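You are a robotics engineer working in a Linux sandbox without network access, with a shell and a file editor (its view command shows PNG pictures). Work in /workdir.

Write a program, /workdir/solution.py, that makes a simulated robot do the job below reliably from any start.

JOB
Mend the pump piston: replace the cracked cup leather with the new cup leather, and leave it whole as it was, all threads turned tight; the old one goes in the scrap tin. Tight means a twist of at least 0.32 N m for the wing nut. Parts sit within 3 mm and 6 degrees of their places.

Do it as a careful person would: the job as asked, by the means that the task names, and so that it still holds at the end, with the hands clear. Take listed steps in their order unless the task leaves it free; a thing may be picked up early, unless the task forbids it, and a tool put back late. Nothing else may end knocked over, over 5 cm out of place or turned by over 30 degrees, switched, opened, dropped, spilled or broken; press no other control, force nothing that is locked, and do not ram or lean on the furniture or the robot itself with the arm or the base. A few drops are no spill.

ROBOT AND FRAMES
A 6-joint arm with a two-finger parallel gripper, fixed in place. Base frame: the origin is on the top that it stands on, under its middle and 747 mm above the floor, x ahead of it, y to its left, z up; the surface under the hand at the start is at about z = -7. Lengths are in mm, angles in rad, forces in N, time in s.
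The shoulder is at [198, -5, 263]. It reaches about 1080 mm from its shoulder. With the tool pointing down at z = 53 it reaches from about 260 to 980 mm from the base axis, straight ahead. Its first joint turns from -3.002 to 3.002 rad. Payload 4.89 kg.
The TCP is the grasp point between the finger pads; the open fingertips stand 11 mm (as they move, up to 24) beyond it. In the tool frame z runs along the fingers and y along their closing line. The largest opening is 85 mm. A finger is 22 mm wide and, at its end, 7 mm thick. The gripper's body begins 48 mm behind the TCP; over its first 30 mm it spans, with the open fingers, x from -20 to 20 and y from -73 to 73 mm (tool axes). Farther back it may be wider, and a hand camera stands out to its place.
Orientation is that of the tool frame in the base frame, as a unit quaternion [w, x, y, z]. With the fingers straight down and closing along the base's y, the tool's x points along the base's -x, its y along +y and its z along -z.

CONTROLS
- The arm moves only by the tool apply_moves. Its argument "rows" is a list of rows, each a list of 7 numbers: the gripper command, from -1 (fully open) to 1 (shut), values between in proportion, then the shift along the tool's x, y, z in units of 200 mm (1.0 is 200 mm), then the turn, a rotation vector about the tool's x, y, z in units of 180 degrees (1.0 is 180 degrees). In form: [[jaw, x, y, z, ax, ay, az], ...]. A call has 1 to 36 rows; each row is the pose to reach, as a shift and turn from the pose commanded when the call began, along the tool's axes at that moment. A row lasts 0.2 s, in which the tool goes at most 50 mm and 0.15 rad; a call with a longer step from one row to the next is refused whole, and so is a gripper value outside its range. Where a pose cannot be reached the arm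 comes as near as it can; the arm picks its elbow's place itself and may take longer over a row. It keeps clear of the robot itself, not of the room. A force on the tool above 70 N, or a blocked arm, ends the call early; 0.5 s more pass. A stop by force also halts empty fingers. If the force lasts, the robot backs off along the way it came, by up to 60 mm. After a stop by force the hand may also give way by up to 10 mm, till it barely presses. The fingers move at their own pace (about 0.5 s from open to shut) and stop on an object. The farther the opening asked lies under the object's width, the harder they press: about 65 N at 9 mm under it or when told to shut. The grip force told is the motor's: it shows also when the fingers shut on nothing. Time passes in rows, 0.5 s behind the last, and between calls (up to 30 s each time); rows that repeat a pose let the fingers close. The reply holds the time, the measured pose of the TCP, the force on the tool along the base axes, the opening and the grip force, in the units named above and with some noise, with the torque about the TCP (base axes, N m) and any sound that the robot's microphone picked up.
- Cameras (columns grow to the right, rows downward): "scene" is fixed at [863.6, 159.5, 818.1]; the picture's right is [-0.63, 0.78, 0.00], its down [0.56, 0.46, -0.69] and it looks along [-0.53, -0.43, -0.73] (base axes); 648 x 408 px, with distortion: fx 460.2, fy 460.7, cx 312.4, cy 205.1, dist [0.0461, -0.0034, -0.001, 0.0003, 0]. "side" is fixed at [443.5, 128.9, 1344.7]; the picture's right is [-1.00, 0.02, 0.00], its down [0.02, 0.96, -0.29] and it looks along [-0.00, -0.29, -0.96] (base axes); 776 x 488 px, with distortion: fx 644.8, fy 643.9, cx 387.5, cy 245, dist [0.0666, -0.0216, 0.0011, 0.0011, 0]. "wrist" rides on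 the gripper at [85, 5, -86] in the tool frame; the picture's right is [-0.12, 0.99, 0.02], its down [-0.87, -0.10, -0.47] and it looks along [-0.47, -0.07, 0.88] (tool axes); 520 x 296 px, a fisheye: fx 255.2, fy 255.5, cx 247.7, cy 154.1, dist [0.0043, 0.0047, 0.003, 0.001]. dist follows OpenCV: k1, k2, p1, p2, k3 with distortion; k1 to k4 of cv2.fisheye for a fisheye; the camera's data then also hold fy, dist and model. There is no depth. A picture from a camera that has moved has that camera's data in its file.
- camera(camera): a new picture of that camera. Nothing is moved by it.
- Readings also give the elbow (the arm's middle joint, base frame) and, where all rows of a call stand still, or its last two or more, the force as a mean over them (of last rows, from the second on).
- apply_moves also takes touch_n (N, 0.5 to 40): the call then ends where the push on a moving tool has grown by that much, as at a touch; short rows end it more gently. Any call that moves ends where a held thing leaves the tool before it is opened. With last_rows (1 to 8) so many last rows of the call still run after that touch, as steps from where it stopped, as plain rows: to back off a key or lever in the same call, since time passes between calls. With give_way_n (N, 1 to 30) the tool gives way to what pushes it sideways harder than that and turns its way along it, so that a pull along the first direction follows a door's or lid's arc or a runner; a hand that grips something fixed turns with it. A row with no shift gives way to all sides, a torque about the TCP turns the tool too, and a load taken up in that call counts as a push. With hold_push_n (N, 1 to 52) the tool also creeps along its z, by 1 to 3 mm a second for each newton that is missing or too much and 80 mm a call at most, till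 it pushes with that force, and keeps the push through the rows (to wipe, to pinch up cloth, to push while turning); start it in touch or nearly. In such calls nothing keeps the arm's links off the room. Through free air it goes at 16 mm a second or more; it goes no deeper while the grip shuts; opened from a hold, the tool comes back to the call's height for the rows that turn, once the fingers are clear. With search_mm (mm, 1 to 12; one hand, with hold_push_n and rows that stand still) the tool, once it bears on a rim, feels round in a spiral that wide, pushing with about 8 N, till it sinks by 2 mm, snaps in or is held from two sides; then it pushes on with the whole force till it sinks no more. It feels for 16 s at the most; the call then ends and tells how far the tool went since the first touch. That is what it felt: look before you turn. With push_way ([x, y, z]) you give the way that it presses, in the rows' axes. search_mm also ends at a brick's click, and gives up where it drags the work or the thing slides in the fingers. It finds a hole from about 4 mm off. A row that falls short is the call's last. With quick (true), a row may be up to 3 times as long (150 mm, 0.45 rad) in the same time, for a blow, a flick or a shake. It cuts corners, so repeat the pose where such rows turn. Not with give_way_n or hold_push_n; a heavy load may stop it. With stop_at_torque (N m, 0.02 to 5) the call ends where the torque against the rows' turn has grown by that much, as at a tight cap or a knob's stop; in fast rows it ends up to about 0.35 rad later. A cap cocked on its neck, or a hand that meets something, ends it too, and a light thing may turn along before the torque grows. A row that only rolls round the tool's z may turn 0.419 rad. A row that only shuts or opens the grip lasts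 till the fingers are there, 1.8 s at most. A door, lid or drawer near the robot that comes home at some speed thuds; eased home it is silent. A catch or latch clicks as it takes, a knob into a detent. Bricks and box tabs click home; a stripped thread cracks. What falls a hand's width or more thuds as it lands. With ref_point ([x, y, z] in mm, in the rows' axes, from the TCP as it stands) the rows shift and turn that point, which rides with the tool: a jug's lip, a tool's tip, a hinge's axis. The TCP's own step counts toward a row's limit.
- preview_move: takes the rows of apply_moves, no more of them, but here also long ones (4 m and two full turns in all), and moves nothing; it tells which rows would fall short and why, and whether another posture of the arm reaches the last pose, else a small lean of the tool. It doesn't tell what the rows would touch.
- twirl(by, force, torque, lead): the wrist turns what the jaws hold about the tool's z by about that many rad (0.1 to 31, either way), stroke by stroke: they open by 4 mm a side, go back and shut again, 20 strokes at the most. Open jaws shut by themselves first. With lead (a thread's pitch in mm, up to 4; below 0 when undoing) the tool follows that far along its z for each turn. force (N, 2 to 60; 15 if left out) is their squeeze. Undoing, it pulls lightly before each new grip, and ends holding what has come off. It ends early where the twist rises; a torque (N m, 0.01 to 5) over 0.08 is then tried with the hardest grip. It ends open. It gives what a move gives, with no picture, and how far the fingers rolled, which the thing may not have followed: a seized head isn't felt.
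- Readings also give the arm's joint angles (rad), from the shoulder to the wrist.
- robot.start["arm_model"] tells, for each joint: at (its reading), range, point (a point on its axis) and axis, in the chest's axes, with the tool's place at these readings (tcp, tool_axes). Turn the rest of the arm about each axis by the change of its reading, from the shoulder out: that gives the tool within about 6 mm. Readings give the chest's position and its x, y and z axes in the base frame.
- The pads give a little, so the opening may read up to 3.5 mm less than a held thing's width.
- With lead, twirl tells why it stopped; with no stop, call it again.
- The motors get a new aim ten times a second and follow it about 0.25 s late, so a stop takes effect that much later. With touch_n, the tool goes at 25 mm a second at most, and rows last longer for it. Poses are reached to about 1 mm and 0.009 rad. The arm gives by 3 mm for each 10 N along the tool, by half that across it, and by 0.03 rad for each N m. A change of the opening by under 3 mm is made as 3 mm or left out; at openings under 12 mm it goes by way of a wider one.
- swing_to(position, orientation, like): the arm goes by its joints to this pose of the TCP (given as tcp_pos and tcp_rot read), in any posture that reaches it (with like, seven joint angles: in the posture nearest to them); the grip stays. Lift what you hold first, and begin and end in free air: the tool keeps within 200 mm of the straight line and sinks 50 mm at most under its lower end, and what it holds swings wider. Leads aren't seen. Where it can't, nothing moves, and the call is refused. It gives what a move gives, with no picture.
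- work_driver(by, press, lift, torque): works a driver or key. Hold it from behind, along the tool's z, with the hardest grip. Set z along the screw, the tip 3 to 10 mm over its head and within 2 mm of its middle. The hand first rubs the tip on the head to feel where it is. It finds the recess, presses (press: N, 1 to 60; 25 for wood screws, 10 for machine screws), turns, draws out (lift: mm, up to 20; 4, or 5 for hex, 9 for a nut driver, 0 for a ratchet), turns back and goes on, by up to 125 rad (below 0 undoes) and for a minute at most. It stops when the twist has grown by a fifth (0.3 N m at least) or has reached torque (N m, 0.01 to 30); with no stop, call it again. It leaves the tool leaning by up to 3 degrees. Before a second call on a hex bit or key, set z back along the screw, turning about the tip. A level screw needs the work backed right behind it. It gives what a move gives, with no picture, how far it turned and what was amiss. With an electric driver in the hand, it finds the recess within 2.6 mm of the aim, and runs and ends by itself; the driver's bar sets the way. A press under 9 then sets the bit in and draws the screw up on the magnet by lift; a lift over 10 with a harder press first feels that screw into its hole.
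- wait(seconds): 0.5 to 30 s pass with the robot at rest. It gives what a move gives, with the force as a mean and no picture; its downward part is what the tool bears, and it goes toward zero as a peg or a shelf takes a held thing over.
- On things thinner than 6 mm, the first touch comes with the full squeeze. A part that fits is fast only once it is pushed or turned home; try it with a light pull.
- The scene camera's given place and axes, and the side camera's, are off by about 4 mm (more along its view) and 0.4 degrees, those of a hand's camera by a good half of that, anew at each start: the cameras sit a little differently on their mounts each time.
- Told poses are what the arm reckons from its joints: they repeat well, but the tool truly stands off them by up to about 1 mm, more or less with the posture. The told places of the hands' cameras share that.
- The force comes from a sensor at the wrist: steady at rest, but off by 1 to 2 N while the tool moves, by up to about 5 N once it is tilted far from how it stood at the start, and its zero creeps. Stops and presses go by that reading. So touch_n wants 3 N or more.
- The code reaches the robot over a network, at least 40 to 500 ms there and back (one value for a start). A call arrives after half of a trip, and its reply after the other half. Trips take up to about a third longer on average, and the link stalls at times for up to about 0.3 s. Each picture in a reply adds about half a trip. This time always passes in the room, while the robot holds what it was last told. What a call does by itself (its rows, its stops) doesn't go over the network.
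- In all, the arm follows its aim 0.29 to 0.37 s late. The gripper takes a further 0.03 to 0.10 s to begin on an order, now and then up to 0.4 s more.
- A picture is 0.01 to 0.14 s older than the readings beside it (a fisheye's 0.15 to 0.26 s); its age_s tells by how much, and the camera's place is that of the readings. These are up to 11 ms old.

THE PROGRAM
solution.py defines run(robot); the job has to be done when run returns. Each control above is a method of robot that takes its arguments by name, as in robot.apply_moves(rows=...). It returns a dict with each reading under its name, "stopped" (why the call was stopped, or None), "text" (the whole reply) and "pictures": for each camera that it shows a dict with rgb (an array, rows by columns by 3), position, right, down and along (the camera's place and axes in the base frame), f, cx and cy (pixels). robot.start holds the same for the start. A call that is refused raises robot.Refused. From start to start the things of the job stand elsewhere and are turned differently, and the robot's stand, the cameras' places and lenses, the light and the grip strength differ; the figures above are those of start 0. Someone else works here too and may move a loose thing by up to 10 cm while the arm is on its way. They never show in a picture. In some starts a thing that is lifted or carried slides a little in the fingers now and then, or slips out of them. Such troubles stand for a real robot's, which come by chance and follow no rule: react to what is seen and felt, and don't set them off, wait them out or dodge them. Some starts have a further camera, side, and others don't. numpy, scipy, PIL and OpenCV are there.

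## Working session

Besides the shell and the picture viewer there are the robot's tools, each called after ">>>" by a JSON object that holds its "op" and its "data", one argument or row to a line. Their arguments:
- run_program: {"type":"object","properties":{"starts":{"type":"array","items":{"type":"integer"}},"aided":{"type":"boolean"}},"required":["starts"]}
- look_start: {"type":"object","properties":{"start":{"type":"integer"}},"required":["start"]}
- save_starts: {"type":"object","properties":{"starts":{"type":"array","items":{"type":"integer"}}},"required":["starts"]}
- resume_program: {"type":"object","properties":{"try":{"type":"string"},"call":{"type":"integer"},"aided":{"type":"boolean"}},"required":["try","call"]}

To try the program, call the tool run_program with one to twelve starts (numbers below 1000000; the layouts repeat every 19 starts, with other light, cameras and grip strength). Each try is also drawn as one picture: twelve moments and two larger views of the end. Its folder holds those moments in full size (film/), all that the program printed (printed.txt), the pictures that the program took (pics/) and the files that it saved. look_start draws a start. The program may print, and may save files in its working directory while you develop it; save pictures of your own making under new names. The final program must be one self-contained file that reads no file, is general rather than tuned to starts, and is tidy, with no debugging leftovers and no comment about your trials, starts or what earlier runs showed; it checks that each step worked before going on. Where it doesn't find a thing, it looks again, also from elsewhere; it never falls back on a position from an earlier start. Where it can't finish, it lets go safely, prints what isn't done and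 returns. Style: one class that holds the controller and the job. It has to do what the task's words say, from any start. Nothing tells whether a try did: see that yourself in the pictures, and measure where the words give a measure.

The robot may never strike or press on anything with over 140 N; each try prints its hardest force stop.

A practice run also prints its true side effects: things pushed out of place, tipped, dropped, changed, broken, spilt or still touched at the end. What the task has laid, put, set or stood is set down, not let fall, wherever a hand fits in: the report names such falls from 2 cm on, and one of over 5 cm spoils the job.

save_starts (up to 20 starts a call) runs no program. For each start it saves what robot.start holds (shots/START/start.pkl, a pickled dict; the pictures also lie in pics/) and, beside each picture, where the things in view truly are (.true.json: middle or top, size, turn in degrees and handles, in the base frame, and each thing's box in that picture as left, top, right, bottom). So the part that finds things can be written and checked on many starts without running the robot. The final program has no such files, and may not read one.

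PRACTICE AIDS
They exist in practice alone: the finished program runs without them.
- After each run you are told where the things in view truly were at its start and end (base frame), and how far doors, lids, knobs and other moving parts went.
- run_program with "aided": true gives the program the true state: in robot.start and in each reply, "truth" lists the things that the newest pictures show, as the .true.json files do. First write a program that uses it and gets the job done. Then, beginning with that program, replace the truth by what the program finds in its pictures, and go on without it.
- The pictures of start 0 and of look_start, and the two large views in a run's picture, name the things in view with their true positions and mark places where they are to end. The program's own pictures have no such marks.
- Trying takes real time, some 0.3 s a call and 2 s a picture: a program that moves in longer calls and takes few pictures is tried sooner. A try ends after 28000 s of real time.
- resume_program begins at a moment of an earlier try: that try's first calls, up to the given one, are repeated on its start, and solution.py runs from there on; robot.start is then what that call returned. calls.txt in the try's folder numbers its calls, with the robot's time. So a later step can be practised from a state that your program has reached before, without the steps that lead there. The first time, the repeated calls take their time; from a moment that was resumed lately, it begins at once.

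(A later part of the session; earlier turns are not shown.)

```bash
cd /workdir && wc -l dev/vis.py dev/job.py dev/wrap.py && cat dev/job.py | sed -n 1,420p
```

```text
  498 dev/vis.py
  876 dev/job.py
   59 dev/wrap.py
 1433 total


class PistonJob:
    """The arm's controller and the job.  A step that does not work raises RuntimeError and is tried afresh."""

    def __init__(self, robot):
        self.robot = robot
        self.reading = robot.start
        self.told = self.tool()
        self.aim = np.array([*self.told.p, heading(self.told.R[:, 1]) - np.pi / 2, 0.])
        self.width = 85.
        self.mount = np.zeros(6)
        self.jig = self.tin = self.held = self.room = self.colours = None
        self.survey = []
        self.stack = ['old leather', 'spreader', 'valve cage', NUT]
        self.lying = {}
        self.fallen = set()
        self.blocked = []
        self.shunned = []

    # ------------------------------------------------------------ moving

    def tool(self):
        w, x, y, z = self.reading['tcp_rot']
        return pose(self.reading['tcp_pos'], Rotation.from_quat([x, y, z, w]).as_matrix())

    def push(self):
        """The upward force on the tool."""
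        return self.reading.get('mean force', self.reading['force'])[2]

    def twist(self):
        return self.reading['wrist_torque'][2]

    def go(self, *stops, width=None, rest=0, pace=36., **limits):
        """Moves through the stops, or sets the opening where one is a plain number.  Tells whether a limit ended it."""
        self.width = self.width if width is None else width
        here, path = self.aim, []
        for stop in stops:
            if np.isscalar(stop):
                self.width = stop
                path.append((here, stop))
                continue
            shift, turn = np.linalg.norm((stop - here)[:3]), np.linalg.norm((stop - here)[3:])
            rolls = shift < .4 * turn and stop[4] == here[4] == 0
            count = max(1, int(np.ceil(max(shift / pace, turn / (.395 if rolls else .135)))))
            first = 0 if rolls and not path else 1
            path += [(row, self.width) for row in np.linspace(here, stop, count + 1)[first:]]
            here = stop
        path += [(here, self.width)] * rest
        while path:
            count = next((i for i, (row, _) in enumerate(path[:36]) if abs(row[3] - self.aim[3]) > np.pi + 1e-6), 36)
            if self.send(path[:count], limits):
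                return True
            path = path[count:]
        return False

    def send(self, path, limits):
        rows = []
        for stop, width in path:
            step = relative(self.told, tool_pose(stop))
            turn = Rotation.from_matrix(step.R).as_rotvec()
            if np.linalg.norm(turn) > 3 and turn[2] * (stop[3] - self.aim[3]) > 0:
                turn = -turn
            rows.append([float(v) for v in (np.clip(1 - width / 42.5, -1, 1), *step.p / 200, *turn / np.pi)])
        self.reading = self.robot.apply_moves(rows=rows, **limits)
        why, tool = self.reading['stopped'], self.tool()
        short = not why and np.linalg.norm(tool.p - path[-1][0][:3]) > 6 + GIVE * np.linalg.norm(self.reading['force'])
        if not why and not short:
            self.aim = path[-1][0]
            self.told = tool_pose(self.aim)
            return False
        ends = [self.aim] + [stop for stop, _ in path]
        line = np.vstack([np.linspace(a, b, 200) for a, b in zip(ends, ends[1:])])
        turned = (line[:, 3] + np.pi / 2 - heading(tool.R[:, 1]) + np.pi) % (2 * np.pi) - np.pi
        nearest = np.argmin(np.linalg.norm(line[:, :3] - tool.p, axis=1) + 50 * abs(turned))
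        self.aim, self.told = line[nearest], tool_pose(line[nearest])
        if "row's line" not in (why or ''):
            self.aim[:3], self.told = tool.p, tool
        if short or 'asked' not in why:
            self.aim[3:] = self.aim[3] - turned[nearest], round(np.arctan2(tool.R[2, 0], -tool.R[2, 2]) * 20) / 20
            raise RuntimeError(why or 'the arm fell short')
        return True

    def wrist_zero(self, point):
        """The hand's yaw over a point at which the wrist's last joint is in the middle of its range."""
        turned = (bearing(point) - bearing(self.aim) + np.pi) % (2 * np.pi) - np.pi
        return self.aim[3] + self.reading['joint angles'][-1] + turned

    def clearance(self, points):
        """How far points lie from the leaflets, the robot's stand and the bench's edge."""
        cells = (np.atleast_2d(points)[:, :2] - self.room.cells[0, 0, :2]) / self.room.step
        columns, rows = np.clip(cells.round().astype(int), 0, len(self.room.cells) - 1).T
        return self.room.clearance[rows, columns]

    def crowding(self, stop):
        """Grows as the hand at a stop comes near the tall things, the jig or the ends of the arm's reach."""
        points = place(tool_pose(stop), HAND)
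        gaps = np.where(points[:, 2] < 290, self.clearance(points), np.inf)
        if np.linalg.norm(stop[:2] - self.jig.p[:2]) > 20:
            from_rod = np.linalg.norm((points - self.jig.p)[:, :2], axis=1)
            gaps = np.minimum(gaps, 1.5 * np.maximum(from_rod - 35, points[:, 2] - self.level(ROD_TOP) - 15))
        from_base = np.linalg.norm(points[:, :2], axis=1)
        gaps = np.min([gaps, 900 - from_base, 2 * (from_base - 215)], axis=0)
        wrist = np.linalg.norm(place(tool_pose(stop), -330 * UP)[:2])
        return (np.clip(45 - gaps, 0, None) ** 2).sum() + 3 * max(0., 345 - wrist) ** 2

    def yaws(self, point, base, every, limit=ROLL_LIMIT):
        """The yaws that lie whole steps from a base and within the wrist's range over a point."""
        zero = self.wrist_zero(point)
        yaws = base + every * (np.arange(-12, 13) + round((zero - base) / every))
        return yaws[abs(yaws - zero) <= limit]

    def awkwardness(self, stop):
        """Grows with a stop's crowding, its likeness to one where a step went wrong, and the turn that it takes."""
        gaps = [relative(tool_pose([*stop[:2], *other[2:3], *stop[3:]]), tool_pose(other)) for other in self.shunned]
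        likeness = sum(np.exp(-(gap.p @ gap.p) / 900 - 12 * (2 - abs(gap.R[1, 1]) - gap.R[2, 2])) for gap in gaps)
        return (self.crowding(stop) + 1500 * likeness
                + 10 * abs(stop[3] - self.aim[3]) + 5 * (stop[3] - self.wrist_zero(stop)) ** 2)

    def best_yaw(self, point, base=None, every=np.pi / 6, lean=0.):
        """The yaw that keeps the hand and its camera clearest just over a point of the bench."""
        yaws = self.yaws(point, self.aim[3] if base is None else base, every, ROLL_LIMIT if lean < .6 else 1.6)
        return min(yaws, key=lambda yaw: self.awkwardness(np.array([*point[:2], self.jig.p[2] + 30, yaw, lean])))

    def travel(self, goal, width=None):
        """Goes up, across and down to a stop, over the top of whatever stands near the way."""
        way = np.linspace(self.aim[:2], goal[:2], 20)
        height, upright = max(self.aim[2], goal[2]), np.ones(5)
        if np.linalg.norm(way[-1] - way[0]) > 25 or np.linalg.norm((goal - self.aim)[3:]) > .4:
            room = min(np.linalg.norm(way - self.jig.p[:2], axis=1).min() - 55, self.clearance(way).min())
            height = self.jig.p[2] + 90 if room > 110 else self.level(ROD_TOP) + 55
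            height, upright[4] = max(height, goal[2], 0. if self.clearance(way).all() else 330.), 0.
        first, last = moved(self.aim, max(0., height - self.aim[2])), moved(goal, height - goal[2])
        across = [first * upright, last * upright] if first[4] or last[4] else []
        self.go(first, *across, last, goal, width=width, rest=1)

    def rise(self, height):
        """Goes straight up to a height, if it is lower, and sets the hand upright."""
        lifted = moved(self.aim, max(0., height - self.aim[2]))
        self.go(lifted, lifted * [1, 1, 1, 1, 0], rest=1)

    def level(self, height):
        """The z of a height of the jig's model."""
        return self.jig.p[2] + self.jig.s * height

    def over_rod(self, z, yaw=None):
        return np.array([*self.jig.p[:2], z, self.aim[3] if yaw is None else yaw, 0.])

    # ------------------------------------------------------------ looking

    def look(self):
        picture = self.robot.camera(camera='wrist')['pictures']['wrist']
        view = hand_view(picture, self.tool(), self.reading['gripper_width'], self.mount)
        view.stop = self.aim
        return view

    def look_round(self, count, step):
        """Pictures from where the hand is, with a roll of the wrist between them."""
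        zero, span = self.wrist_zero(self.aim), step * (count - 1)
        way = 1 if self.aim[3] < zero else -1
        first = zero + way * np.clip(way * (self.aim[3] - zero), -ROLL_LIMIT, ROLL_LIMIT - span)
        views = []
        for yaw in first + way * step * np.arange(count):
            if abs(yaw - self.aim[3]) > .01:
                self.go(moved(self.aim, turn=yaw - self.aim[3]), rest=1)
            views.append(self.see_held() if self.held else self.look())
        return views

    def look_down_on(self, point, z):
        self.travel(np.array([*point[:2], z, self.best_yaw(point), 0]), width=None if self.held else 85.)
        return self.look_round(4, np.pi / 2)

    def jig_in(self, views, guess, radius):
        """The whole piston on its jig, fitted to pictures from on high."""
        shape = jig_shape(self.stack)
        poses = [pose([*guess.p[:2], -5.], rot(turn * UP) @ guess.R, .97) for turn in (-.16, -.08, 0, .08, .16)]
        start = scan(views, shape, poses, radius, 3., 1)[0]
        return fit(views, shape, start, [3, 3, 6, 0, 0, .1, .03], mount_slack=[2, 2, 0, .005, .005, 0])

    def find_jig(self):
        """Goes over the likeliest places in the fixed cameras' pictures, then along the bench, till the jig shows."""
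        groups = [[make_view(picture)] for picture in self.robot.start['pictures'].values()]
        places = [guess.p for guess in green_plates(groups, 6 * UP, 900, 6., 2)]
        places += [rot((heading(places[0]) + a) * UP) @ [520., 0, 0] for a in (0, -.6, .6, -1.2, 1.2)]
        self.rise(400.)
        for spot in places:
            for _ in range(2):
                arc = np.linspace([np.hypot(*self.aim[:2]), heading(self.aim), self.aim[3]],
                                  [np.hypot(*spot[:2]), heading(spot), self.wrist_zero(spot) - 2.7], 5)[1:]
                self.go(*[np.array([r * np.cos(a), r * np.sin(a), 400., yaw, 0]) for r, a, yaw in arc], rest=1)
                self.survey = self.look_round(4, np.pi / 2)
                guess = green_plates([self.survey], np.array([*spot[:2], 6.]), 350, 4., 1)[0]
                jig = self.jig_in(self.survey, guess, 18)
                log('jig', guess.score, jig)
                if jig.score < .35:
                    break
                if np.linalg.norm((jig.p - spot)[:2]) < 60:
                    self.jig = jig
                    return
                spot = jig.p
        raise RuntimeError('the jig was not found')

    def measure_jig(self):
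        """Finds the rod from close by and, as it is seen from all sides, how the camera sits on the hand."""
        def refit(names, start, mount):
            views = [remount(view, mount) for view in self.survey + close]
            start = scan(views[-4:], jig_shape(names), [start], 6, 1., 1)[0]
            at = fit(views, jig_shape(names), start, [3, 3, 4, 0, 0, .1, .02], mount_slack=[3, 3, 0, .005, .005, 0],
                     reaches=(4, 3, 2, 2, 1.5, 1.5))
            at.mount += mount
            return at

        self.go(self.over_rod(400.), self.over_rod(self.level(ROD_TOP) + 55, self.aim[3] + .7), rest=1)
        close = self.look_round(4, np.pi / 2)
        jig = max((refit(self.stack[:-1], self.jig, np.r_[shift, 0, 0, 0]) for shift in grid(3.5, 3.5)),
                  key=lambda at: at.score)
        nut = relative(jig, self.nut_in([remount(view, jig.mount) for view in close], jig))
        jig = refit(self.stack if abs(nut.R[0, 0]) > .995 else self.stack[:-1], jig, jig.mount)
        score = match([remount(view, jig.mount) for view in close], jig_shape(self.stack[:-1]), jig)[0]
        log('measured', jig, jig.mount, score)
        if score < .33:
            raise RuntimeError('the jig is not where it was seen')
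        self.jig = jig
        self.shift_mount(jig.mount)

    def shift_mount(self, change):
        self.mount = self.mount + change
        self.survey = [remount(view, change) for view in self.survey]

    def nut_in(self, views, jig):
        """The wing nut's pose on the rod."""
        shape = part_shape(NUT)
        lifts = np.outer(np.arange(-2., 14), UP)
        poses = []
        for yaw in np.arange(0, np.pi, np.pi / 36):
            at = pose(place(jig, PARTS[NUT].seat * UP), rot(yaw * UP), jig.s)
            scores = match(views, shape, at, lifts, 1.)
            poses.append((scores.max(), pose(at.p + lifts[scores.argmax()], at.R, at.s)))
        return fit(views, shape, max(poses, key=lambda item: item[0])[1], [.5, .5, 1, 0, 0, .1, 0], reaches=(2, 1.5, 1.5))

    def coolness(self, top):
        """0 where the top view has the bench's colour, 1 where it is grey."""
        return np.clip((self.colours.wood - top.warmth) / max(self.colours.wood - self.colours.grey, .15), 0, 1)

    def tin_in(self, views, centre, radius):
        top = top_view(views, np.array([*centre[:2], self.jig.p[2] + 22]), radius + 100, 4.)
        cool = self.coolness(top)
        allowed = (distance(top, self.jig.p) > 100) & (distance(top, centre) < radius)
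        return best_patches(top, patch_scores(top, cool, 1 - cool, 143, 123) * allowed, 1)[0]

    def map_bench(self):
        """Takes the bench's colour, the tin's place and the clearance from tall things out of the survey."""
        top = top_view(self.survey, self.jig.p + 10 * UP, 520, 5.)
        around = top.seen & (abs(distance(top, self.jig.p) - 160) < 60)
        x, y, _ = np.moveaxis(abs((top.cells - self.jig.p) @ self.jig.R), -1, 0)
        wood, grey = np.median(top.warmth[around]), np.median(top.warmth[(abs(x - 58) < 8) & (y < 40)]) + .1
        self.colours = Bag(wood=wood, grey=grey, worn=wood - .14)
        self.tin = self.tin_in(self.survey, self.jig.p, 430)
        log('tin', self.tin)
        low = (distance(top, self.jig.p) < 100) | (distance(top, self.tin.p) < 105)
        light = top.light * (top.light < np.log(225))
        paper = np.median(top.warmth[light >= np.percentile(light, 95)])
        tall = np.uint8((top.warmth < np.clip(paper + .07, .4 * wood + .6 * grey, wood - .08)) & top.seen & ~low)
        _, labels, sizes, _ = cv2.connectedComponentsWithStats(cv2.morphologyEx(tall, cv2.MORPH_OPEN, disk(3)))
        free = cv2.morphologyEx(np.uint8((labels == 0) | (sizes[labels, 4] < 500)), cv2.MORPH_OPEN, disk(33))
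        labels = cv2.connectedComponents(free)[1]
        bench = np.uint8(labels == labels[len(labels) // 2, len(labels) // 2])
        top.clearance = cv2.distanceTransform(bench, cv2.DIST_L2, 5) * top.step
        self.room = top

    def take_stock(self, _):
        self.find_jig()
        self.measure_jig()
        self.map_bench()
        places = self.likely_places('new leather', self.survey, *small_things(self.survey, self.jig.p + 15 * UP, 460))
        self.lying['new leather'] = pose(places[0])

    def track_jig(self, views, names):
        """The jig's pose with these parts on its rod, looked for farther off if it has left its place."""
        shape, slack = jig_shape(names), [3, 3, 0, 0, 0, .1, 0]
        turns = [pose(self.jig.p, rot(a * UP) @ self.jig.R, self.jig.s) for a in np.arange(-16, 16) * np.pi / 32]
        jig = fit(views, shape, scan(views, shape, turns[14:19], 8, 1.5, 1)[0], slack, reaches=(3, 2, 1.5, 1.5))
        if match(views, shape[:1], jig)[0] < .35:
            rough = scan(views, shape[:1], turns, 130, 6., 3)
            jig = max([jig] + [fit(views, shape, at, slack) for at in scan(views, shape, rough, 8, 1.5, 3)],
                      key=lambda at: at.score)
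        return jig

    def see_jig(self, name):
        """Looks at the jig from two sides with the hand empty, and notes whether a part is the top one on the rod."""
        below = [other for other in self.stack if other != name]
        for height in (55, 55, 200, 55):
            self.travel(self.over_rod(self.level(ROD_TOP) + height, self.best_yaw(self.jig.p)), width=85.)
            views = self.look_round(2, np.pi)
            jig = self.track_jig(views, below)
            if name == NUT:
                part = self.nut_in(views, jig)
                there = part.score > .33
            else:
                part = self.track_jig(views, below + [name])
                there = evidence(views, jig_shape(below + [name]), part) > evidence(views, jig_shape(below), jig)
                jig = part if there else jig
            log('see jig', name, there, jig, part.score, evidence(views, jig_shape(below + [name]), jig), evidence(views, jig_shape(below), jig), jig.p - self.jig.p)
            if jig.score > .3:
                settled = np.linalg.norm(jig.p - self.jig.p) < 10 and height < 100
                self.jig, self.stack = jig, below + [name] * bool(there)
                if self.stack == ['old leather']:
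                    self.colours.worn = warmth_at(views, place(jig, (PARTS['old leather'].seat + 6) * UP))
                if settled:
                    return part
        raise RuntimeError('the jig is not to be seen')

    def part_in(self, views, name, centre, radius, tumbled=False):
        """The best fit of a part that lies near a point of the bench."""
        shape, askew = part_shape(name), PARTS[name].soft or tumbled
        poses = [at for z in ((0, 5, 10) if askew else (0,))
                 for at in rest_poses(name, np.array([*centre[:2], self.jig.p[2] + z]), self.jig.s, tumbled)]
        rough = scan(views, shape, scan(views, shape, poses, radius, 2.5, 8), 3, 1., 5)
        slack = [3, 3, 3, .1, .1, .1, 0] if askew else [3, 3, 1, 0, 0, .2, 0]
        fits = [fit(views, shape, at, slack) for at in rough]
        return max(fits, key=lambda at: at.score + firmness(views, shape, at))

    def likely_places(self, name, views, top, merit):
        """Those peaks of a map of the bench where a part may lie, the likeliest first."""
        merit = merit * (self.clearance(top.cells.reshape(-1, 3)).reshape(merit.shape) > 5)
        merit *= (abs(distance(top, np.zeros(2)) - 600) < 340) & (distance(top, self.jig.p) > 35)
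        found = []
        for index in peaks(top, merit, 22, 35):
            if merit[index] > .15 * merit.max():
                spot = np.array([*top.cells[index][:2], self.jig.p[2]])
                poses = [at for z in (0, 9) for at in rest_poses(name, spot + z * UP, self.jig.s, name in self.fallen)
                         if not .01 < tilt(at) < 1]
                found += scan(views, part_shape(name), poses, 25, 2.5, 1)
        spots = [middle(name, at) for at in sorted(found, key=lambda at: -at.score)]
        spots = [spot for i, spot in enumerate(spots) if all(np.linalg.norm(spot - other) > 40 for other in spots[:i])]
        taken = [at.p for other, at in self.lying.items() if other != name]
        return sorted(spots, key=lambda spot: any(np.linalg.norm((spot - other)[:2]) < 25 for other in taken))

    def see_part(self, name, spot, tumbled=False):
        """Looks at a place from close by; gives the part's pose, or None if it is not there."""
        part = PARTS[name]
        rivals = [other for other in ('new leather', 'spreader', 'valve cage') if PARTS[other].radius != part.radius]
        for _ in range(3):
            crowded = np.linalg.norm((spot - self.jig.p)[:2]) < 160 or self.clearance(spot)[0] < 60
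            height = self.level(ROD_TOP) + 45 if crowded else self.jig.p[2] + 95
            self.travel(np.array([*spot[:2], height, self.best_yaw(spot), 0]), width=85.)
            views = self.look_round(2, .75 * np.pi)
            at = self.part_in(views, name, spot, 30, tumbled)
            shift, spot = np.linalg.norm((middle(name, at) - spot)[:2]), middle(name, at)
            worn = warmth_at(views, spot) < self.colours.worn + .12
            log('see part', name, at, firmness(views, part_shape(name), at), worn, [self.part_in(views, other, spot, 20).score for other in rivals])
            if (firmness(views, part_shape(name), at) < .3 or part.soft and worn != (name == 'old leather')
                    or any(self.part_in(views, other, spot, 20).score > at.score for other in rivals)):
                break
            if shift < 20:
                return at
        return None

    def sightings(self, name):
        """Looks where a part was last seen, then where the bench has changed since the survey, then at any small thing."""
        if name in self.lying:
            yield self.see_part(name, self.lying[name].p)
        views, centre = [], self.jig.p + 12 * UP
        for old in self.survey:
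            self.travel(old.stop, width=85.)
            views.append(self.look())
        for spot in self.likely_places(name, views, *changes(self.survey, views, centre, 500))[:4]:
            yield self.see_part(name, spot, name in self.fallen)
        for spot in self.likely_places(name, views, *small_things(views, centre, 480))[:3]:
            yield self.see_part(name, spot)

    def find_part(self, name):
        for at in self.sightings(name):
            if at:
                self.lying[name] = at
                return at
        raise RuntimeError(f'the {name} was not found')

    def see_tin(self):
        """Looks at the tin from right over it, and over the whole bench if it is not where it was."""
        for _ in range(5):
            self.travel(np.array([*self.tin.p[:2], 300, self.tin_yaw(), 0]))
            tin = self.tin_in([self.see_held() if self.held else self.look()], self.tin.p, 130)
            log('tin', tin)
            settled = tin.score > .5 and np.linalg.norm((tin.p - self.tin.p)[:2]) < 20
            self.tin = tin if tin.score > .5 else self.tin_in(self.look_down_on(self.jig.p, 400), self.jig.p, 430)
            if settled:
                return
        raise RuntimeError('the scrap tin was not found')

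    def tin_yaw(self):
        return self.best_yaw(self.tin.p, heading(self.tin.R[:, 1]), np.pi)

    def free_place(self):
        """A bare patch of the bench near the jig, with room for the hand."""
        top = self.room
        from_jig = distance(top, self.jig.p)
        around = top.seen & (abs(from_jig - 180) < 80) & (top.clearance > 20)
        odd = np.sqrt(sum(((cv2.medianBlur(np.float32(v), 5) - np.median(v[around])) / spread) ** 2
                          for v, spread in ((top.red, .05), (top.yellow, .08), (top.light, .25))))
        odd = cv2.dilate(np.where(top.seen, np.minimum(odd, 3), 1.5), disk(25))
        cost = (100 * np.clip(odd - .7, 0, None) + .5 * from_jig + 5 * np.clip(175 - from_jig, 0, None)
                + 1.5 * np.clip(130 - top.clearance, 0, None)
                + 3 * np.clip(abs(distance(top, np.zeros(2)) - 570) - 200, 0, None)
                + 5000 * np.clip(abs(bearing(top.cells.T).T) - SWING_LIMIT, 0, None))
        for point, gap in [(self.tin.p, 150)] + [(p, 95) for p in self.blocked + [at.p for at in self.lying.values()]]:
            cost += 10 * np.clip(gap - distance(top, point), 0, None)
        return np.array([*top.cells[peaks(top, -cost, 1, 1)[0]][:2], self.jig.p[2]])

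    # ------------------------------------------------------------ holding

    def span(self, name):
        return 2 * PARTS[name].radius * self.jig.s

    def grips(self, name, at):
        """The ways to take a part as it lies, each with its stop and the lean that would then set the part upright."""
        part, tip = PARTS[name], reach_of_tips(self.span(name) - 2)
        floor = part_points(name, at)[:, 2].min() + 1.5
        if name == NUT:
            yaws = self.yaws(at.p, heading(at.R[:, 0]) + np.pi / 2, np.pi)
```

```bash
cd /workdir && cat dev/job.py | sed -n 421,1000p
```

```text
        elif np.sin(tilt(at)) > .09:
            yaws = self.yaws(at.p, heading(at.R[:, 2]), np.pi)
        else:
            yaws = self.yaws(at.p, self.aim[3], np.pi / 6)
        if tilt(at) < .09:
            at = pose(at.p, rot(heading(at.R[:, 0]) * UP), at.s)
        for yaw in yaws:
            tipped = np.arctan2(at.R[:, 2] @ [np.cos(yaw), np.sin(yaw), 0], at.R[2, 2])
            tipped -= 2 * np.pi * (tipped > 2.8)
            if abs(tipped) < -LEANS[0]:
                stop = np.array([*(at.p + (part.tips + tip) * at.R[:, 2]), yaw, tipped * (abs(tipped) > .03)])
                yield Bag(at=at, stop=stop, righting=0.)
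            for lean in (LEANS[0], 0., -LEANS[0]):
                point = place(at, part.waist * UP) - (tip - 10) * tool_pose([0, 0, 0, yaw, lean]).R[:, 2]
                point[2] = max(point[2], floor + tip * np.cos(lean) + 11 * abs(np.sin(lean)))
                if abs(lean - tipped) > .2:
                    yield Bag(at=at, stop=np.array([*point, yaw, lean]), righting=lean - tipped)

    def best_grip(self, name, at):
        def cost(way):
            left = abs(way.righting - np.clip(way.righting, *LEANS))
            return self.awkwardness(way.stop) + 2500 * bool(way.righting) + 500 * abs(way.righting) + 6000 * left

        ways = list(self.grips(name, at))
        if PARTS[name].either_way:
            ways += self.grips(name, turned_over(name, at))
        way = min(ways, key=cost)
        if self.crowding(way.stop) > 15000:
            raise RuntimeError(f'there is no room for the hand at the {name}')
        return way

    def grip(self, name, at, goal):
        """Comes down round a part along the fingers' line and closes on it."""
        axes = tool_pose(goal).R
        rear = ((goal[:3] - part_points(name, at)) @ axes[:, 2]).max() + reach_of_tips(self.span(name))
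        self.travel(goal - np.r_[axes[:, 2] * (rear + 4), 0, 0], width=self.span(name) + 18)
        if self.go(goal, touch_n=8, rest=1) and np.linalg.norm((self.aim - goal)[:3]) > 3:
            raise RuntimeError(f'the fingers met something over the {name}')
        self.close(name, at)

    def grip_on_rod(self, name, at, yaw):
        self.travel(self.over_rod(self.aim[2], yaw))
        self.go(rest=2)
        zero = self.push()
        self.grip(name, at, self.over_rod(at.p[2] + PARTS[name].tips + reach_of_tips(self.span(name) - 2), yaw))
        self.held.zero = zero

    def close(self, name, at):
        self.go(self.span(name) - PARTS[name].squeeze, rest=2)
        local = relative(self.tool(), at)
        local.p[1] = 0.
        if PARTS[name].soft:
            local.R = rot([0, np.arctan2(local.R[0, 2], local.R[2, 2]), 0])
            local.s = self.jig.s * np.array([1, self.reading['gripper_width'] / self.span(name), 1])
        self.held = Bag(name=name, at=local)
        self.lying.pop(name, None)
        log('closed', name, local)
        self.check_grip()

    def gripping(self):
        part = PARTS[self.held.name]
        if self.reading['finger_force'] <= 3:
            self.go(rest=3)
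        under = self.span(self.held.name) - self.reading['gripper_width']
        return -4 < under < part.squeeze - 1.2 and self.reading['finger_force'] > 3

    def check_grip(self):
        if not self.gripping():
            raise RuntimeError(f'the {self.held.name} is not in the fingers')

    def see_held(self):
        """Measures how the part sits in the fingers; gives the picture with the part masked out."""
        self.check_grip()
        view, tool, shape = self.look(), self.tool(), part_shape(self.held.name)
        start = compose(tool, self.held.at)
        slack = [1.5, .3, 1, .01, .03, .03 * (self.held.name == NUT), 0]
        at = fit([view], shape, start, slack, tool.R, reaches=(3, 2, 1.5, 1.5))
        sunk = [pose(start.p - 8 * UP, rot(a * tool.R[:, 1]) @ start.R, start.s) for a in np.linspace(-.6, .6, 13)]
        for guess in scan([view], shape, sunk, 11, 1., 2, tool.R[:, [0, 2, 1]]):
            slid = fit([view], shape, guess, slack, tool.R, reaches=(3, 2, 1.5, 1.5))
            if slid.score > max(at.score + .08, .4) and slid.p[2] < start.p[2] + 2.5:
                log('SLID', at.score, slid.score)
                at = slid
        log('held', self.held.name, relative(tool, at), at.score, relative(tool, at).p - self.held.at.p)
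        self.held.at = relative(tool, at)
        mask_hull(view, part_points(self.held.name, at))
        return view

    def righting(self):
        """The lean of the hand that sets the held part upright, or as nearly so as the hand can lean."""
        axis = self.held.at.R[:, 2]
        lean = (np.arctan2(axis[0], -axis[2]) + 2) % (2 * np.pi) - 2
        return np.clip(lean, *LEANS) if abs(lean) > .03 else 0.

    def carrying(self, foot, yaw):
        """The stop at which the held part, set upright, has its foot at a point."""
        name = self.held.name
        stop = np.array([0, 0, 0, yaw, self.righting()])
        at = compose(tool_pose(stop), self.held.at)
        stop[:3] = foot - [*at.p[:2], part_points(name, at)[:, 2].min()]
        return stop

    def release(self, extra=14.):
        name, at = self.held.name, compose(self.tool(), self.held.at)
        self.go(self.span(name) + extra, rest=1)
        self.held = None
        return at

    def set_down(self, spot, yaw, extra=14.):
        """Lowers the held part till it stands, and lets go unless it met something well over the spot."""
        name = self.held.name
        self.travel(self.carrying(spot + 45 * UP, yaw))
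        self.see_held()
        goal = self.carrying(spot, yaw)
        room = place(tool_pose(goal), HAND)[:, 2].min() - spot[2] - 4
        touched = self.go(moved(goal, 40), moved(goal, -min(room, 10)), touch_n=4)
        log('set down', name, touched, self.aim[2] - goal[2], room, goal[4])
        if self.aim[2] - goal[2] > 3.5 + 8 * abs(goal[4]) if touched else room > 10:
            self.rise(goal[2] + 50)
            return False
        self.lying[name] = self.release(extra)
        self.rise(spot[2] + 90)
        return True

    def park(self):
        """Stands the held part on a free place of the bench."""
        for _ in range(4):
            spot = self.free_place()
            self.blocked.append(spot)
            if self.set_down(spot, self.best_yaw(spot, lean=self.righting())):
                self.blocked.pop()
                return
        raise RuntimeError(f'there is no free place for the {self.held.name}')

    def pick_up(self, name):
        """Takes a part up from the bench; one that has fallen over or lies awkwardly is stood on a free place first."""
        for _ in range(5):
            way = self.best_grip(name, self.find_part(name))
            log('grip', name, way.stop, way.righting, self.crowding(way.stop))
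            self.grip(name, way.at, way.stop)
            self.go(self.aim - np.r_[45 * self.told.R[:, 2], 0, 0], pace=20)
            self.check_grip()
            if not way.righting:
                return
            self.fallen.add(name)
            self.park()
        raise RuntimeError(f'the {name} could not be stood up')

    # ------------------------------------------------------------ the rod

    def clear_rod(self):
        """Draws the held part up off the rod."""
        foot = compose(self.tool(), self.held.at).p[2]
        if self.go(moved(self.aim, max(0., self.level(ROD_TOP) + 14 - foot)), touch_n=11):
            raise RuntimeError(f'the {self.held.name} binds on the rod')
        self.check_grip()
        self.stack.remove(self.held.name)

    def check_leather_stays(self):
        """Lifts the held spreader most of the way, and looks whether the leather round it has stayed on the plate."""
        self.go(moved(self.aim, 55 * self.jig.s), touch_n=11)
        views = [self.see_held()]
        log('stays', evidence(views, jig_shape(['old leather'])[2:], self.jig), evidence(views, jig_shape()[2:], self.jig))
        if evidence(views, jig_shape(['old leather'])[2:], self.jig) < evidence(views, jig_shape()[2:], self.jig):
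            raise RuntimeError('the old leather clings to the spreader')

    def over_rod_end(self, yaw):
        """Brings the held part over the rod and looks at both; gives the stop that sets its foot on the rod's end."""
        for _ in range(3):
            self.travel(self.carrying(place(self.jig, ROD_TOP * UP) + 14 * UP, yaw))
            jig = self.track_jig([self.see_held()], self.stack)
            shift = np.linalg.norm(jig.p - self.jig.p)
            log('over rod', jig.score, jig.p - self.jig.p)
            if jig.score < .3:
                break
            if shift < 1.5:
                return self.carrying(place(self.jig, ROD_TOP * UP), yaw)
            self.jig = jig
        raise RuntimeError('the jig is not where it was')

    def put_on(self):
        """Feels the held part's hole on to the rod, slides it down to its seat and lets go."""
        name, yaw = self.held.name, self.best_yaw(self.jig.p)
        for radius in (0., 0., .9, 1.8):
            aimed = self.over_rod_end(yaw)
            self.go(moved(aimed, 12), pace=6)
            for angle in np.linspace(0, 2 * np.pi, 1 + int(6 * radius), endpoint=False):
                goal = aimed + np.r_[rot((yaw + angle) * UP) @ [radius, 0, 0], 0, 0]
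                seat = moved(goal, self.level(PARTS[name].seat) - self.level(ROD_TOP))
                self.go(moved(self.aim, goal[2] + 4 - self.aim[2]), moved(goal, 4), pace=6, rest=1)
                self.go(moved(goal, -8), pace=2, touch_n=4)
                for force in (6, 9, 12):
                    if seat[2] + 4 < self.aim[2] < goal[2] - 3.5:
                        self.go(moved(seat, -6), touch_n=force)
                log('slid', name, radius, angle, self.aim[2] - goal[2], self.aim[2] - seat[2])
                if self.aim[2] < seat[2] + 4:
                    self.release()
                    return
        raise RuntimeError(f'the {name} does not go on to the rod')

    # ------------------------------------------------------------ the wing nut

    def see_nut(self):
        nut = self.see_jig(NUT)
        if NUT not in self.stack:
            raise RuntimeError('the wing nut is not on the rod')
        return nut

    def nut_yaw(self, axis, highest):
        """The greatest yaw, up to so far from the middle of the wrist's range, that lays the tool's x along an axis."""
        top = self.wrist_zero(self.jig.p) + highest
        return top - (top - heading(axis)) % np.pi

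    def bear_on_nut(self, nut, highest):
        """Sets the fingertips on the nut's hub, shuts them on its wings and holds the jig down through them.

        Where the hub is felt also tells how high the camera sits on the hand.  Gives the twist read in free air.
        """
        hub = nut.p[2] + HUB_TOP * self.jig.s
        goal = self.over_rod(hub + reach_of_tips(13.), self.nut_yaw(nut.R[:, 0], highest))
        self.travel(moved(goal, 25), width=13.)
        zero = self.twist()
        touched = self.go(moved(goal, 8), touch_n=5) or self.go(moved(goal, -10), pace=2, touch_n=4)
        self.go(rest=2)
        error = self.tool().p[2] - goal[2]
        log('felt', touched, error)
        if not touched or abs(error) > 8:
            raise RuntimeError("the wing nut's hub was not felt where it was seen")
        self.jig.p[2] += error
        self.shift_mount(np.array([0, 0, -error, 0, 0, 0]))
        self.go(0., rest=2)
        if not 3.5 < self.reading['gripper_width'] < 9:
            raise RuntimeError('the wings are not between the fingers')
        self.go(pressed(self.aim, HOLD_DOWN), pace=4, rest=2)
        return zero

    def leave_nut(self):
        self.go(14., self.aim, pressed(self.aim, -HOLD_DOWN), pace=4)
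        self.rise(self.level(ROD_TOP) + 55)

    def loosen(self, _):
        """Turns the nut back, with the jig held down, till it runs freely."""
        zero, free = self.bear_on_nut(self.see_nut(), 1.), 0
        for _ in range(10):
            self.go(screwed(self.aim, .04), screwed(self.aim, .08), rest=2)
            free = free + 1 if zero - self.twist() < .16 else 0
            if free == 3:
                break
        self.leave_nut()
        if not free:
            raise RuntimeError('the wing nut does not come loose')

    def regrip(self, stop, turn):
        """Lets go of the wings' ends at a stop and takes them again after a turn."""
        self.go(stop, self.span(NUT) + 12, moved(stop, turn=turn), moved(stop, turn=turn), self.width)
        self.check_grip()

    def nut_holds(self):
        """Pulls lightly at the held nut, and tells whether its thread keeps it on the rod."""
        start = self.aim
        self.go(moved(start, 2.5), rest=3)
        pull = self.held.zero - self.push()
        log('pull', pull, start[2])
        if pull > 2.8:
            self.go(start)
        return pull > 2.8

    def unscrew(self, nut):
        """Turns the loose nut off by the ends of its wings."""
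        self.grip_on_rod(NUT, nut, self.nut_yaw(nut.R[:, 1], .5))
        end = self.wrist_zero(self.jig.p) + ROLL_LIMIT - .1
        for _ in range(26):
            if self.go(screwed(self.aim, end - self.aim[3]), stop_at_torque=.3):
                raise RuntimeError('the wing nut binds')
            if compose(self.tool(), self.held.at).p[2] > self.level(ROD_TOP) - 5 and not self.nut_holds():
                self.clear_rod()
                return
            self.regrip(self.aim, -np.pi)
        raise RuntimeError('the wing nut does not come off')

    def start_nut(self):
        """Sets the held nut on the rod's end, turns it till its thread has taken and lets go."""
        first = self.wrist_zero(self.jig.p) + ROLL_LIMIT - .1
        for _ in range(5):
            goal = self.over_rod_end(first)
            self.go(moved(goal, 12), moved(goal, 4), pace=6, rest=3)
            self.held.zero = self.push()
            touched = self.go(moved(goal, -8), pace=2, touch_n=3)
            log('nut touch', touched, self.aim[2] - goal[2])
            foot = place(self.jig, ROD_TOP * UP) + (self.aim[2] - goal[2] - 1.5) * UP
            turns = np.linspace(0, -2 * ROLL_LIMIT + .2, 42)
            if self.go(*[self.carrying(foot + a * PITCH / (2 * np.pi) * UP, first + a) for a in turns],
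                       stop_at_torque=.25):
                self.go(*[self.carrying(foot, yaw) for yaw in np.linspace(self.aim[3], first, 42)])
                continue
            self.go(moved(self.aim, 1.5))
            if self.nut_holds():
                self.release()
                return
        raise RuntimeError("the wing nut's thread does not take")

    def run_down(self, nut, way):
        """Turns the nut this far down the rod under a light push; tells whether it ran freely."""
        self.grip_on_rod(NUT, nut, self.nut_yaw(nut.R[:, 1], ROLL_LIMIT))
        end, left = self.wrist_zero(self.jig.p) - .5, 2 * np.pi * way / PITCH
        while True:
            here, turn = self.aim, min(left, max(self.aim[3] - end, 0.))
            strokes = [screwed(pressed(here, 14), -a) for a in np.linspace(0, turn, 2 + int(turn / .2))]
            bound = self.go(*strokes, stop_at_torque=.15)
            left -= turn
            if bound or left < .1:
                break
            self.regrip(screwed(here, -turn), np.pi)
        if not bound:
            self.go(screwed(here, -turn))
        self.release()
        return not bound

    def wrench(self, nut):
        """Turns the nut on, with the jig held down, as far as the wrist goes; tells whether it is tight then."""
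        zero = self.bear_on_nut(nut, ROLL_LIMIT)
        end = self.wrist_zero(self.jig.p) - ROLL_LIMIT + .2
        twist = best = stalled = 0.
        while twist < TWIST and stalled < .2 and self.aim[3] > end:
            step = np.clip((TWIST - twist) / 2.5, .04, .22)
            self.go(screwed(self.aim, -step / 2), screwed(self.aim, -step), rest=2)
            twist = self.twist() - zero
            if twist > best + .03 or best < .2:
                best, stalled = twist, 0.
            else:
                stalled += step
        self.leave_nut()
        log('tight', twist, best, stalled)
        if stalled >= .2 and best < TIGHT + .12:
            raise RuntimeError('the jig turns with the wing nut')
        return twist >= TWIST or stalled >= .2

    def tighten(self, _):
        """Runs the nut down on to the cage and turns it tight; one that binds high up is started afresh."""
        free, tight = True, False
        for _ in range(9):
            nut = self.see_nut()
            gap = nut.p[2] - self.level(PARTS[NUT].seat)
            log('gap', gap)
            if gap < 2.5 and tight:
                return
            if gap < 2.5:
                tight = self.wrench(nut)
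            elif free:
                free = self.run_down(nut, gap - 1.)
            else:
                self.unscrew(nut)
                self.start_nut()
                free = True
        raise RuntimeError('the wing nut does not come tight')

    # ------------------------------------------------------------ the job

    def take_off(self, name):
        """Takes the top part off the rod, or up from where it fell, and puts it aside or in the tin."""
        seen = self.see_jig(name)
        if name not in self.stack:
            self.pick_up(name)
        elif name == NUT:
            self.unscrew(seen)
        else:
            seat = pose(place(self.jig, PARTS[name].seat * UP), self.jig.R, self.jig.s)
            self.grip_on_rod(name, seat, self.best_yaw(self.jig.p))
            if name == 'spreader':
                self.check_leather_stays()
            self.clear_rod()
        if name == 'old leather':
            self.scrap()
        else:
            self.park()

    def scrap(self):
        """Sets the held leather down in the middle of the tin, and checks that the tin is round it."""
        name = self.held.name
        self.see_tin()
        if not self.set_down(np.array([*self.tin.p[:2], self.jig.p[2] + 6]), self.tin_yaw(), extra=8.):
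            raise RuntimeError('the leather met something over the tin')
        self.see_tin()
        if np.linalg.norm((self.tin.p - self.lying[name].p)[:2]) > 40:
            raise RuntimeError('the leather is not in the tin')

    def refit(self, name):
        """Fetches a part and puts it on the rod, unless it is there."""
        if name not in self.stack:
            self.pick_up(name)
            if name == NUT:
                self.start_nut()
            else:
                self.put_on()
            self.see_jig(name)
        if name not in self.stack:
            raise RuntimeError(f'the {name} is not on the rod')

    def let_go(self):
        """Empties the hand safely and lifts it clear."""
        self.go(rest=2)
        if self.held and self.gripping():
            foot = compose(self.tool(), self.held.at).p
            if np.linalg.norm((foot - self.jig.p)[:2]) < 5 and foot[2] < self.level(ROD_TOP) - 2:
                self.go(moved(self.aim, -80), pace=3, touch_n=5)
                self.release()
            else:
                self.park()
        else:
            if self.held:
                self.fallen.add(self.held.name)
                self.lying[self.held.name] = pose([*self.aim[:2], self.jig.p[2]])
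            self.held = None
            self.go(min(85., max(self.width, self.reading['gripper_width'] + 8)))
        self.rise(ROD_TOP + 55)

    def attempt(self, step, name):
        """Does a step, afresh after each trouble; gives the last trouble, or None once the step has worked."""
        trouble = None
        for _ in range(8):
            try:
                if trouble:
                    self.let_go()
                    if name:
                        self.see_jig(name)
                step(name)
                return None
            except (RuntimeError, self.robot.Refused) as error:
                trouble = str(error) or 'a call was refused'
                self.shunned.append(self.aim)
                log('TROUBLE', trouble, name)
        return trouble

    def run(self, first=0):
        steps = [('find the things', self.take_stock, None), ('loosen the wing nut', self.loosen, NUT)]
        steps += [(f'take the {name} off', self.take_off, name) for name in (NUT, 'valve cage', 'spreader')]
        steps += [('put the old leather in the scrap tin', self.take_off, 'old leather')]
        steps += [(f'put the {name} on', self.refit, name) for name in ('new leather', 'spreader', 'valve cage', NUT)]
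        steps += [('tighten the wing nut', self.tighten, NUT)]
        steps = steps[first:]
        while steps:
            log('STEP', 11 - len(steps), steps[0][0])
            trouble = self.attempt(*steps[0][1:])
            if trouble:
                print(f'Stopped: {trouble}. Not done: ' + '; '.join(step[0] for step in steps) + '.')
                break
            steps.pop(0)
        self.attempt(self.stand_clear, None)

    def stand_clear(self, _):
        self.let_go()
        self.rise(320.)


def run(robot):
    PistonJob(robot).run()
```

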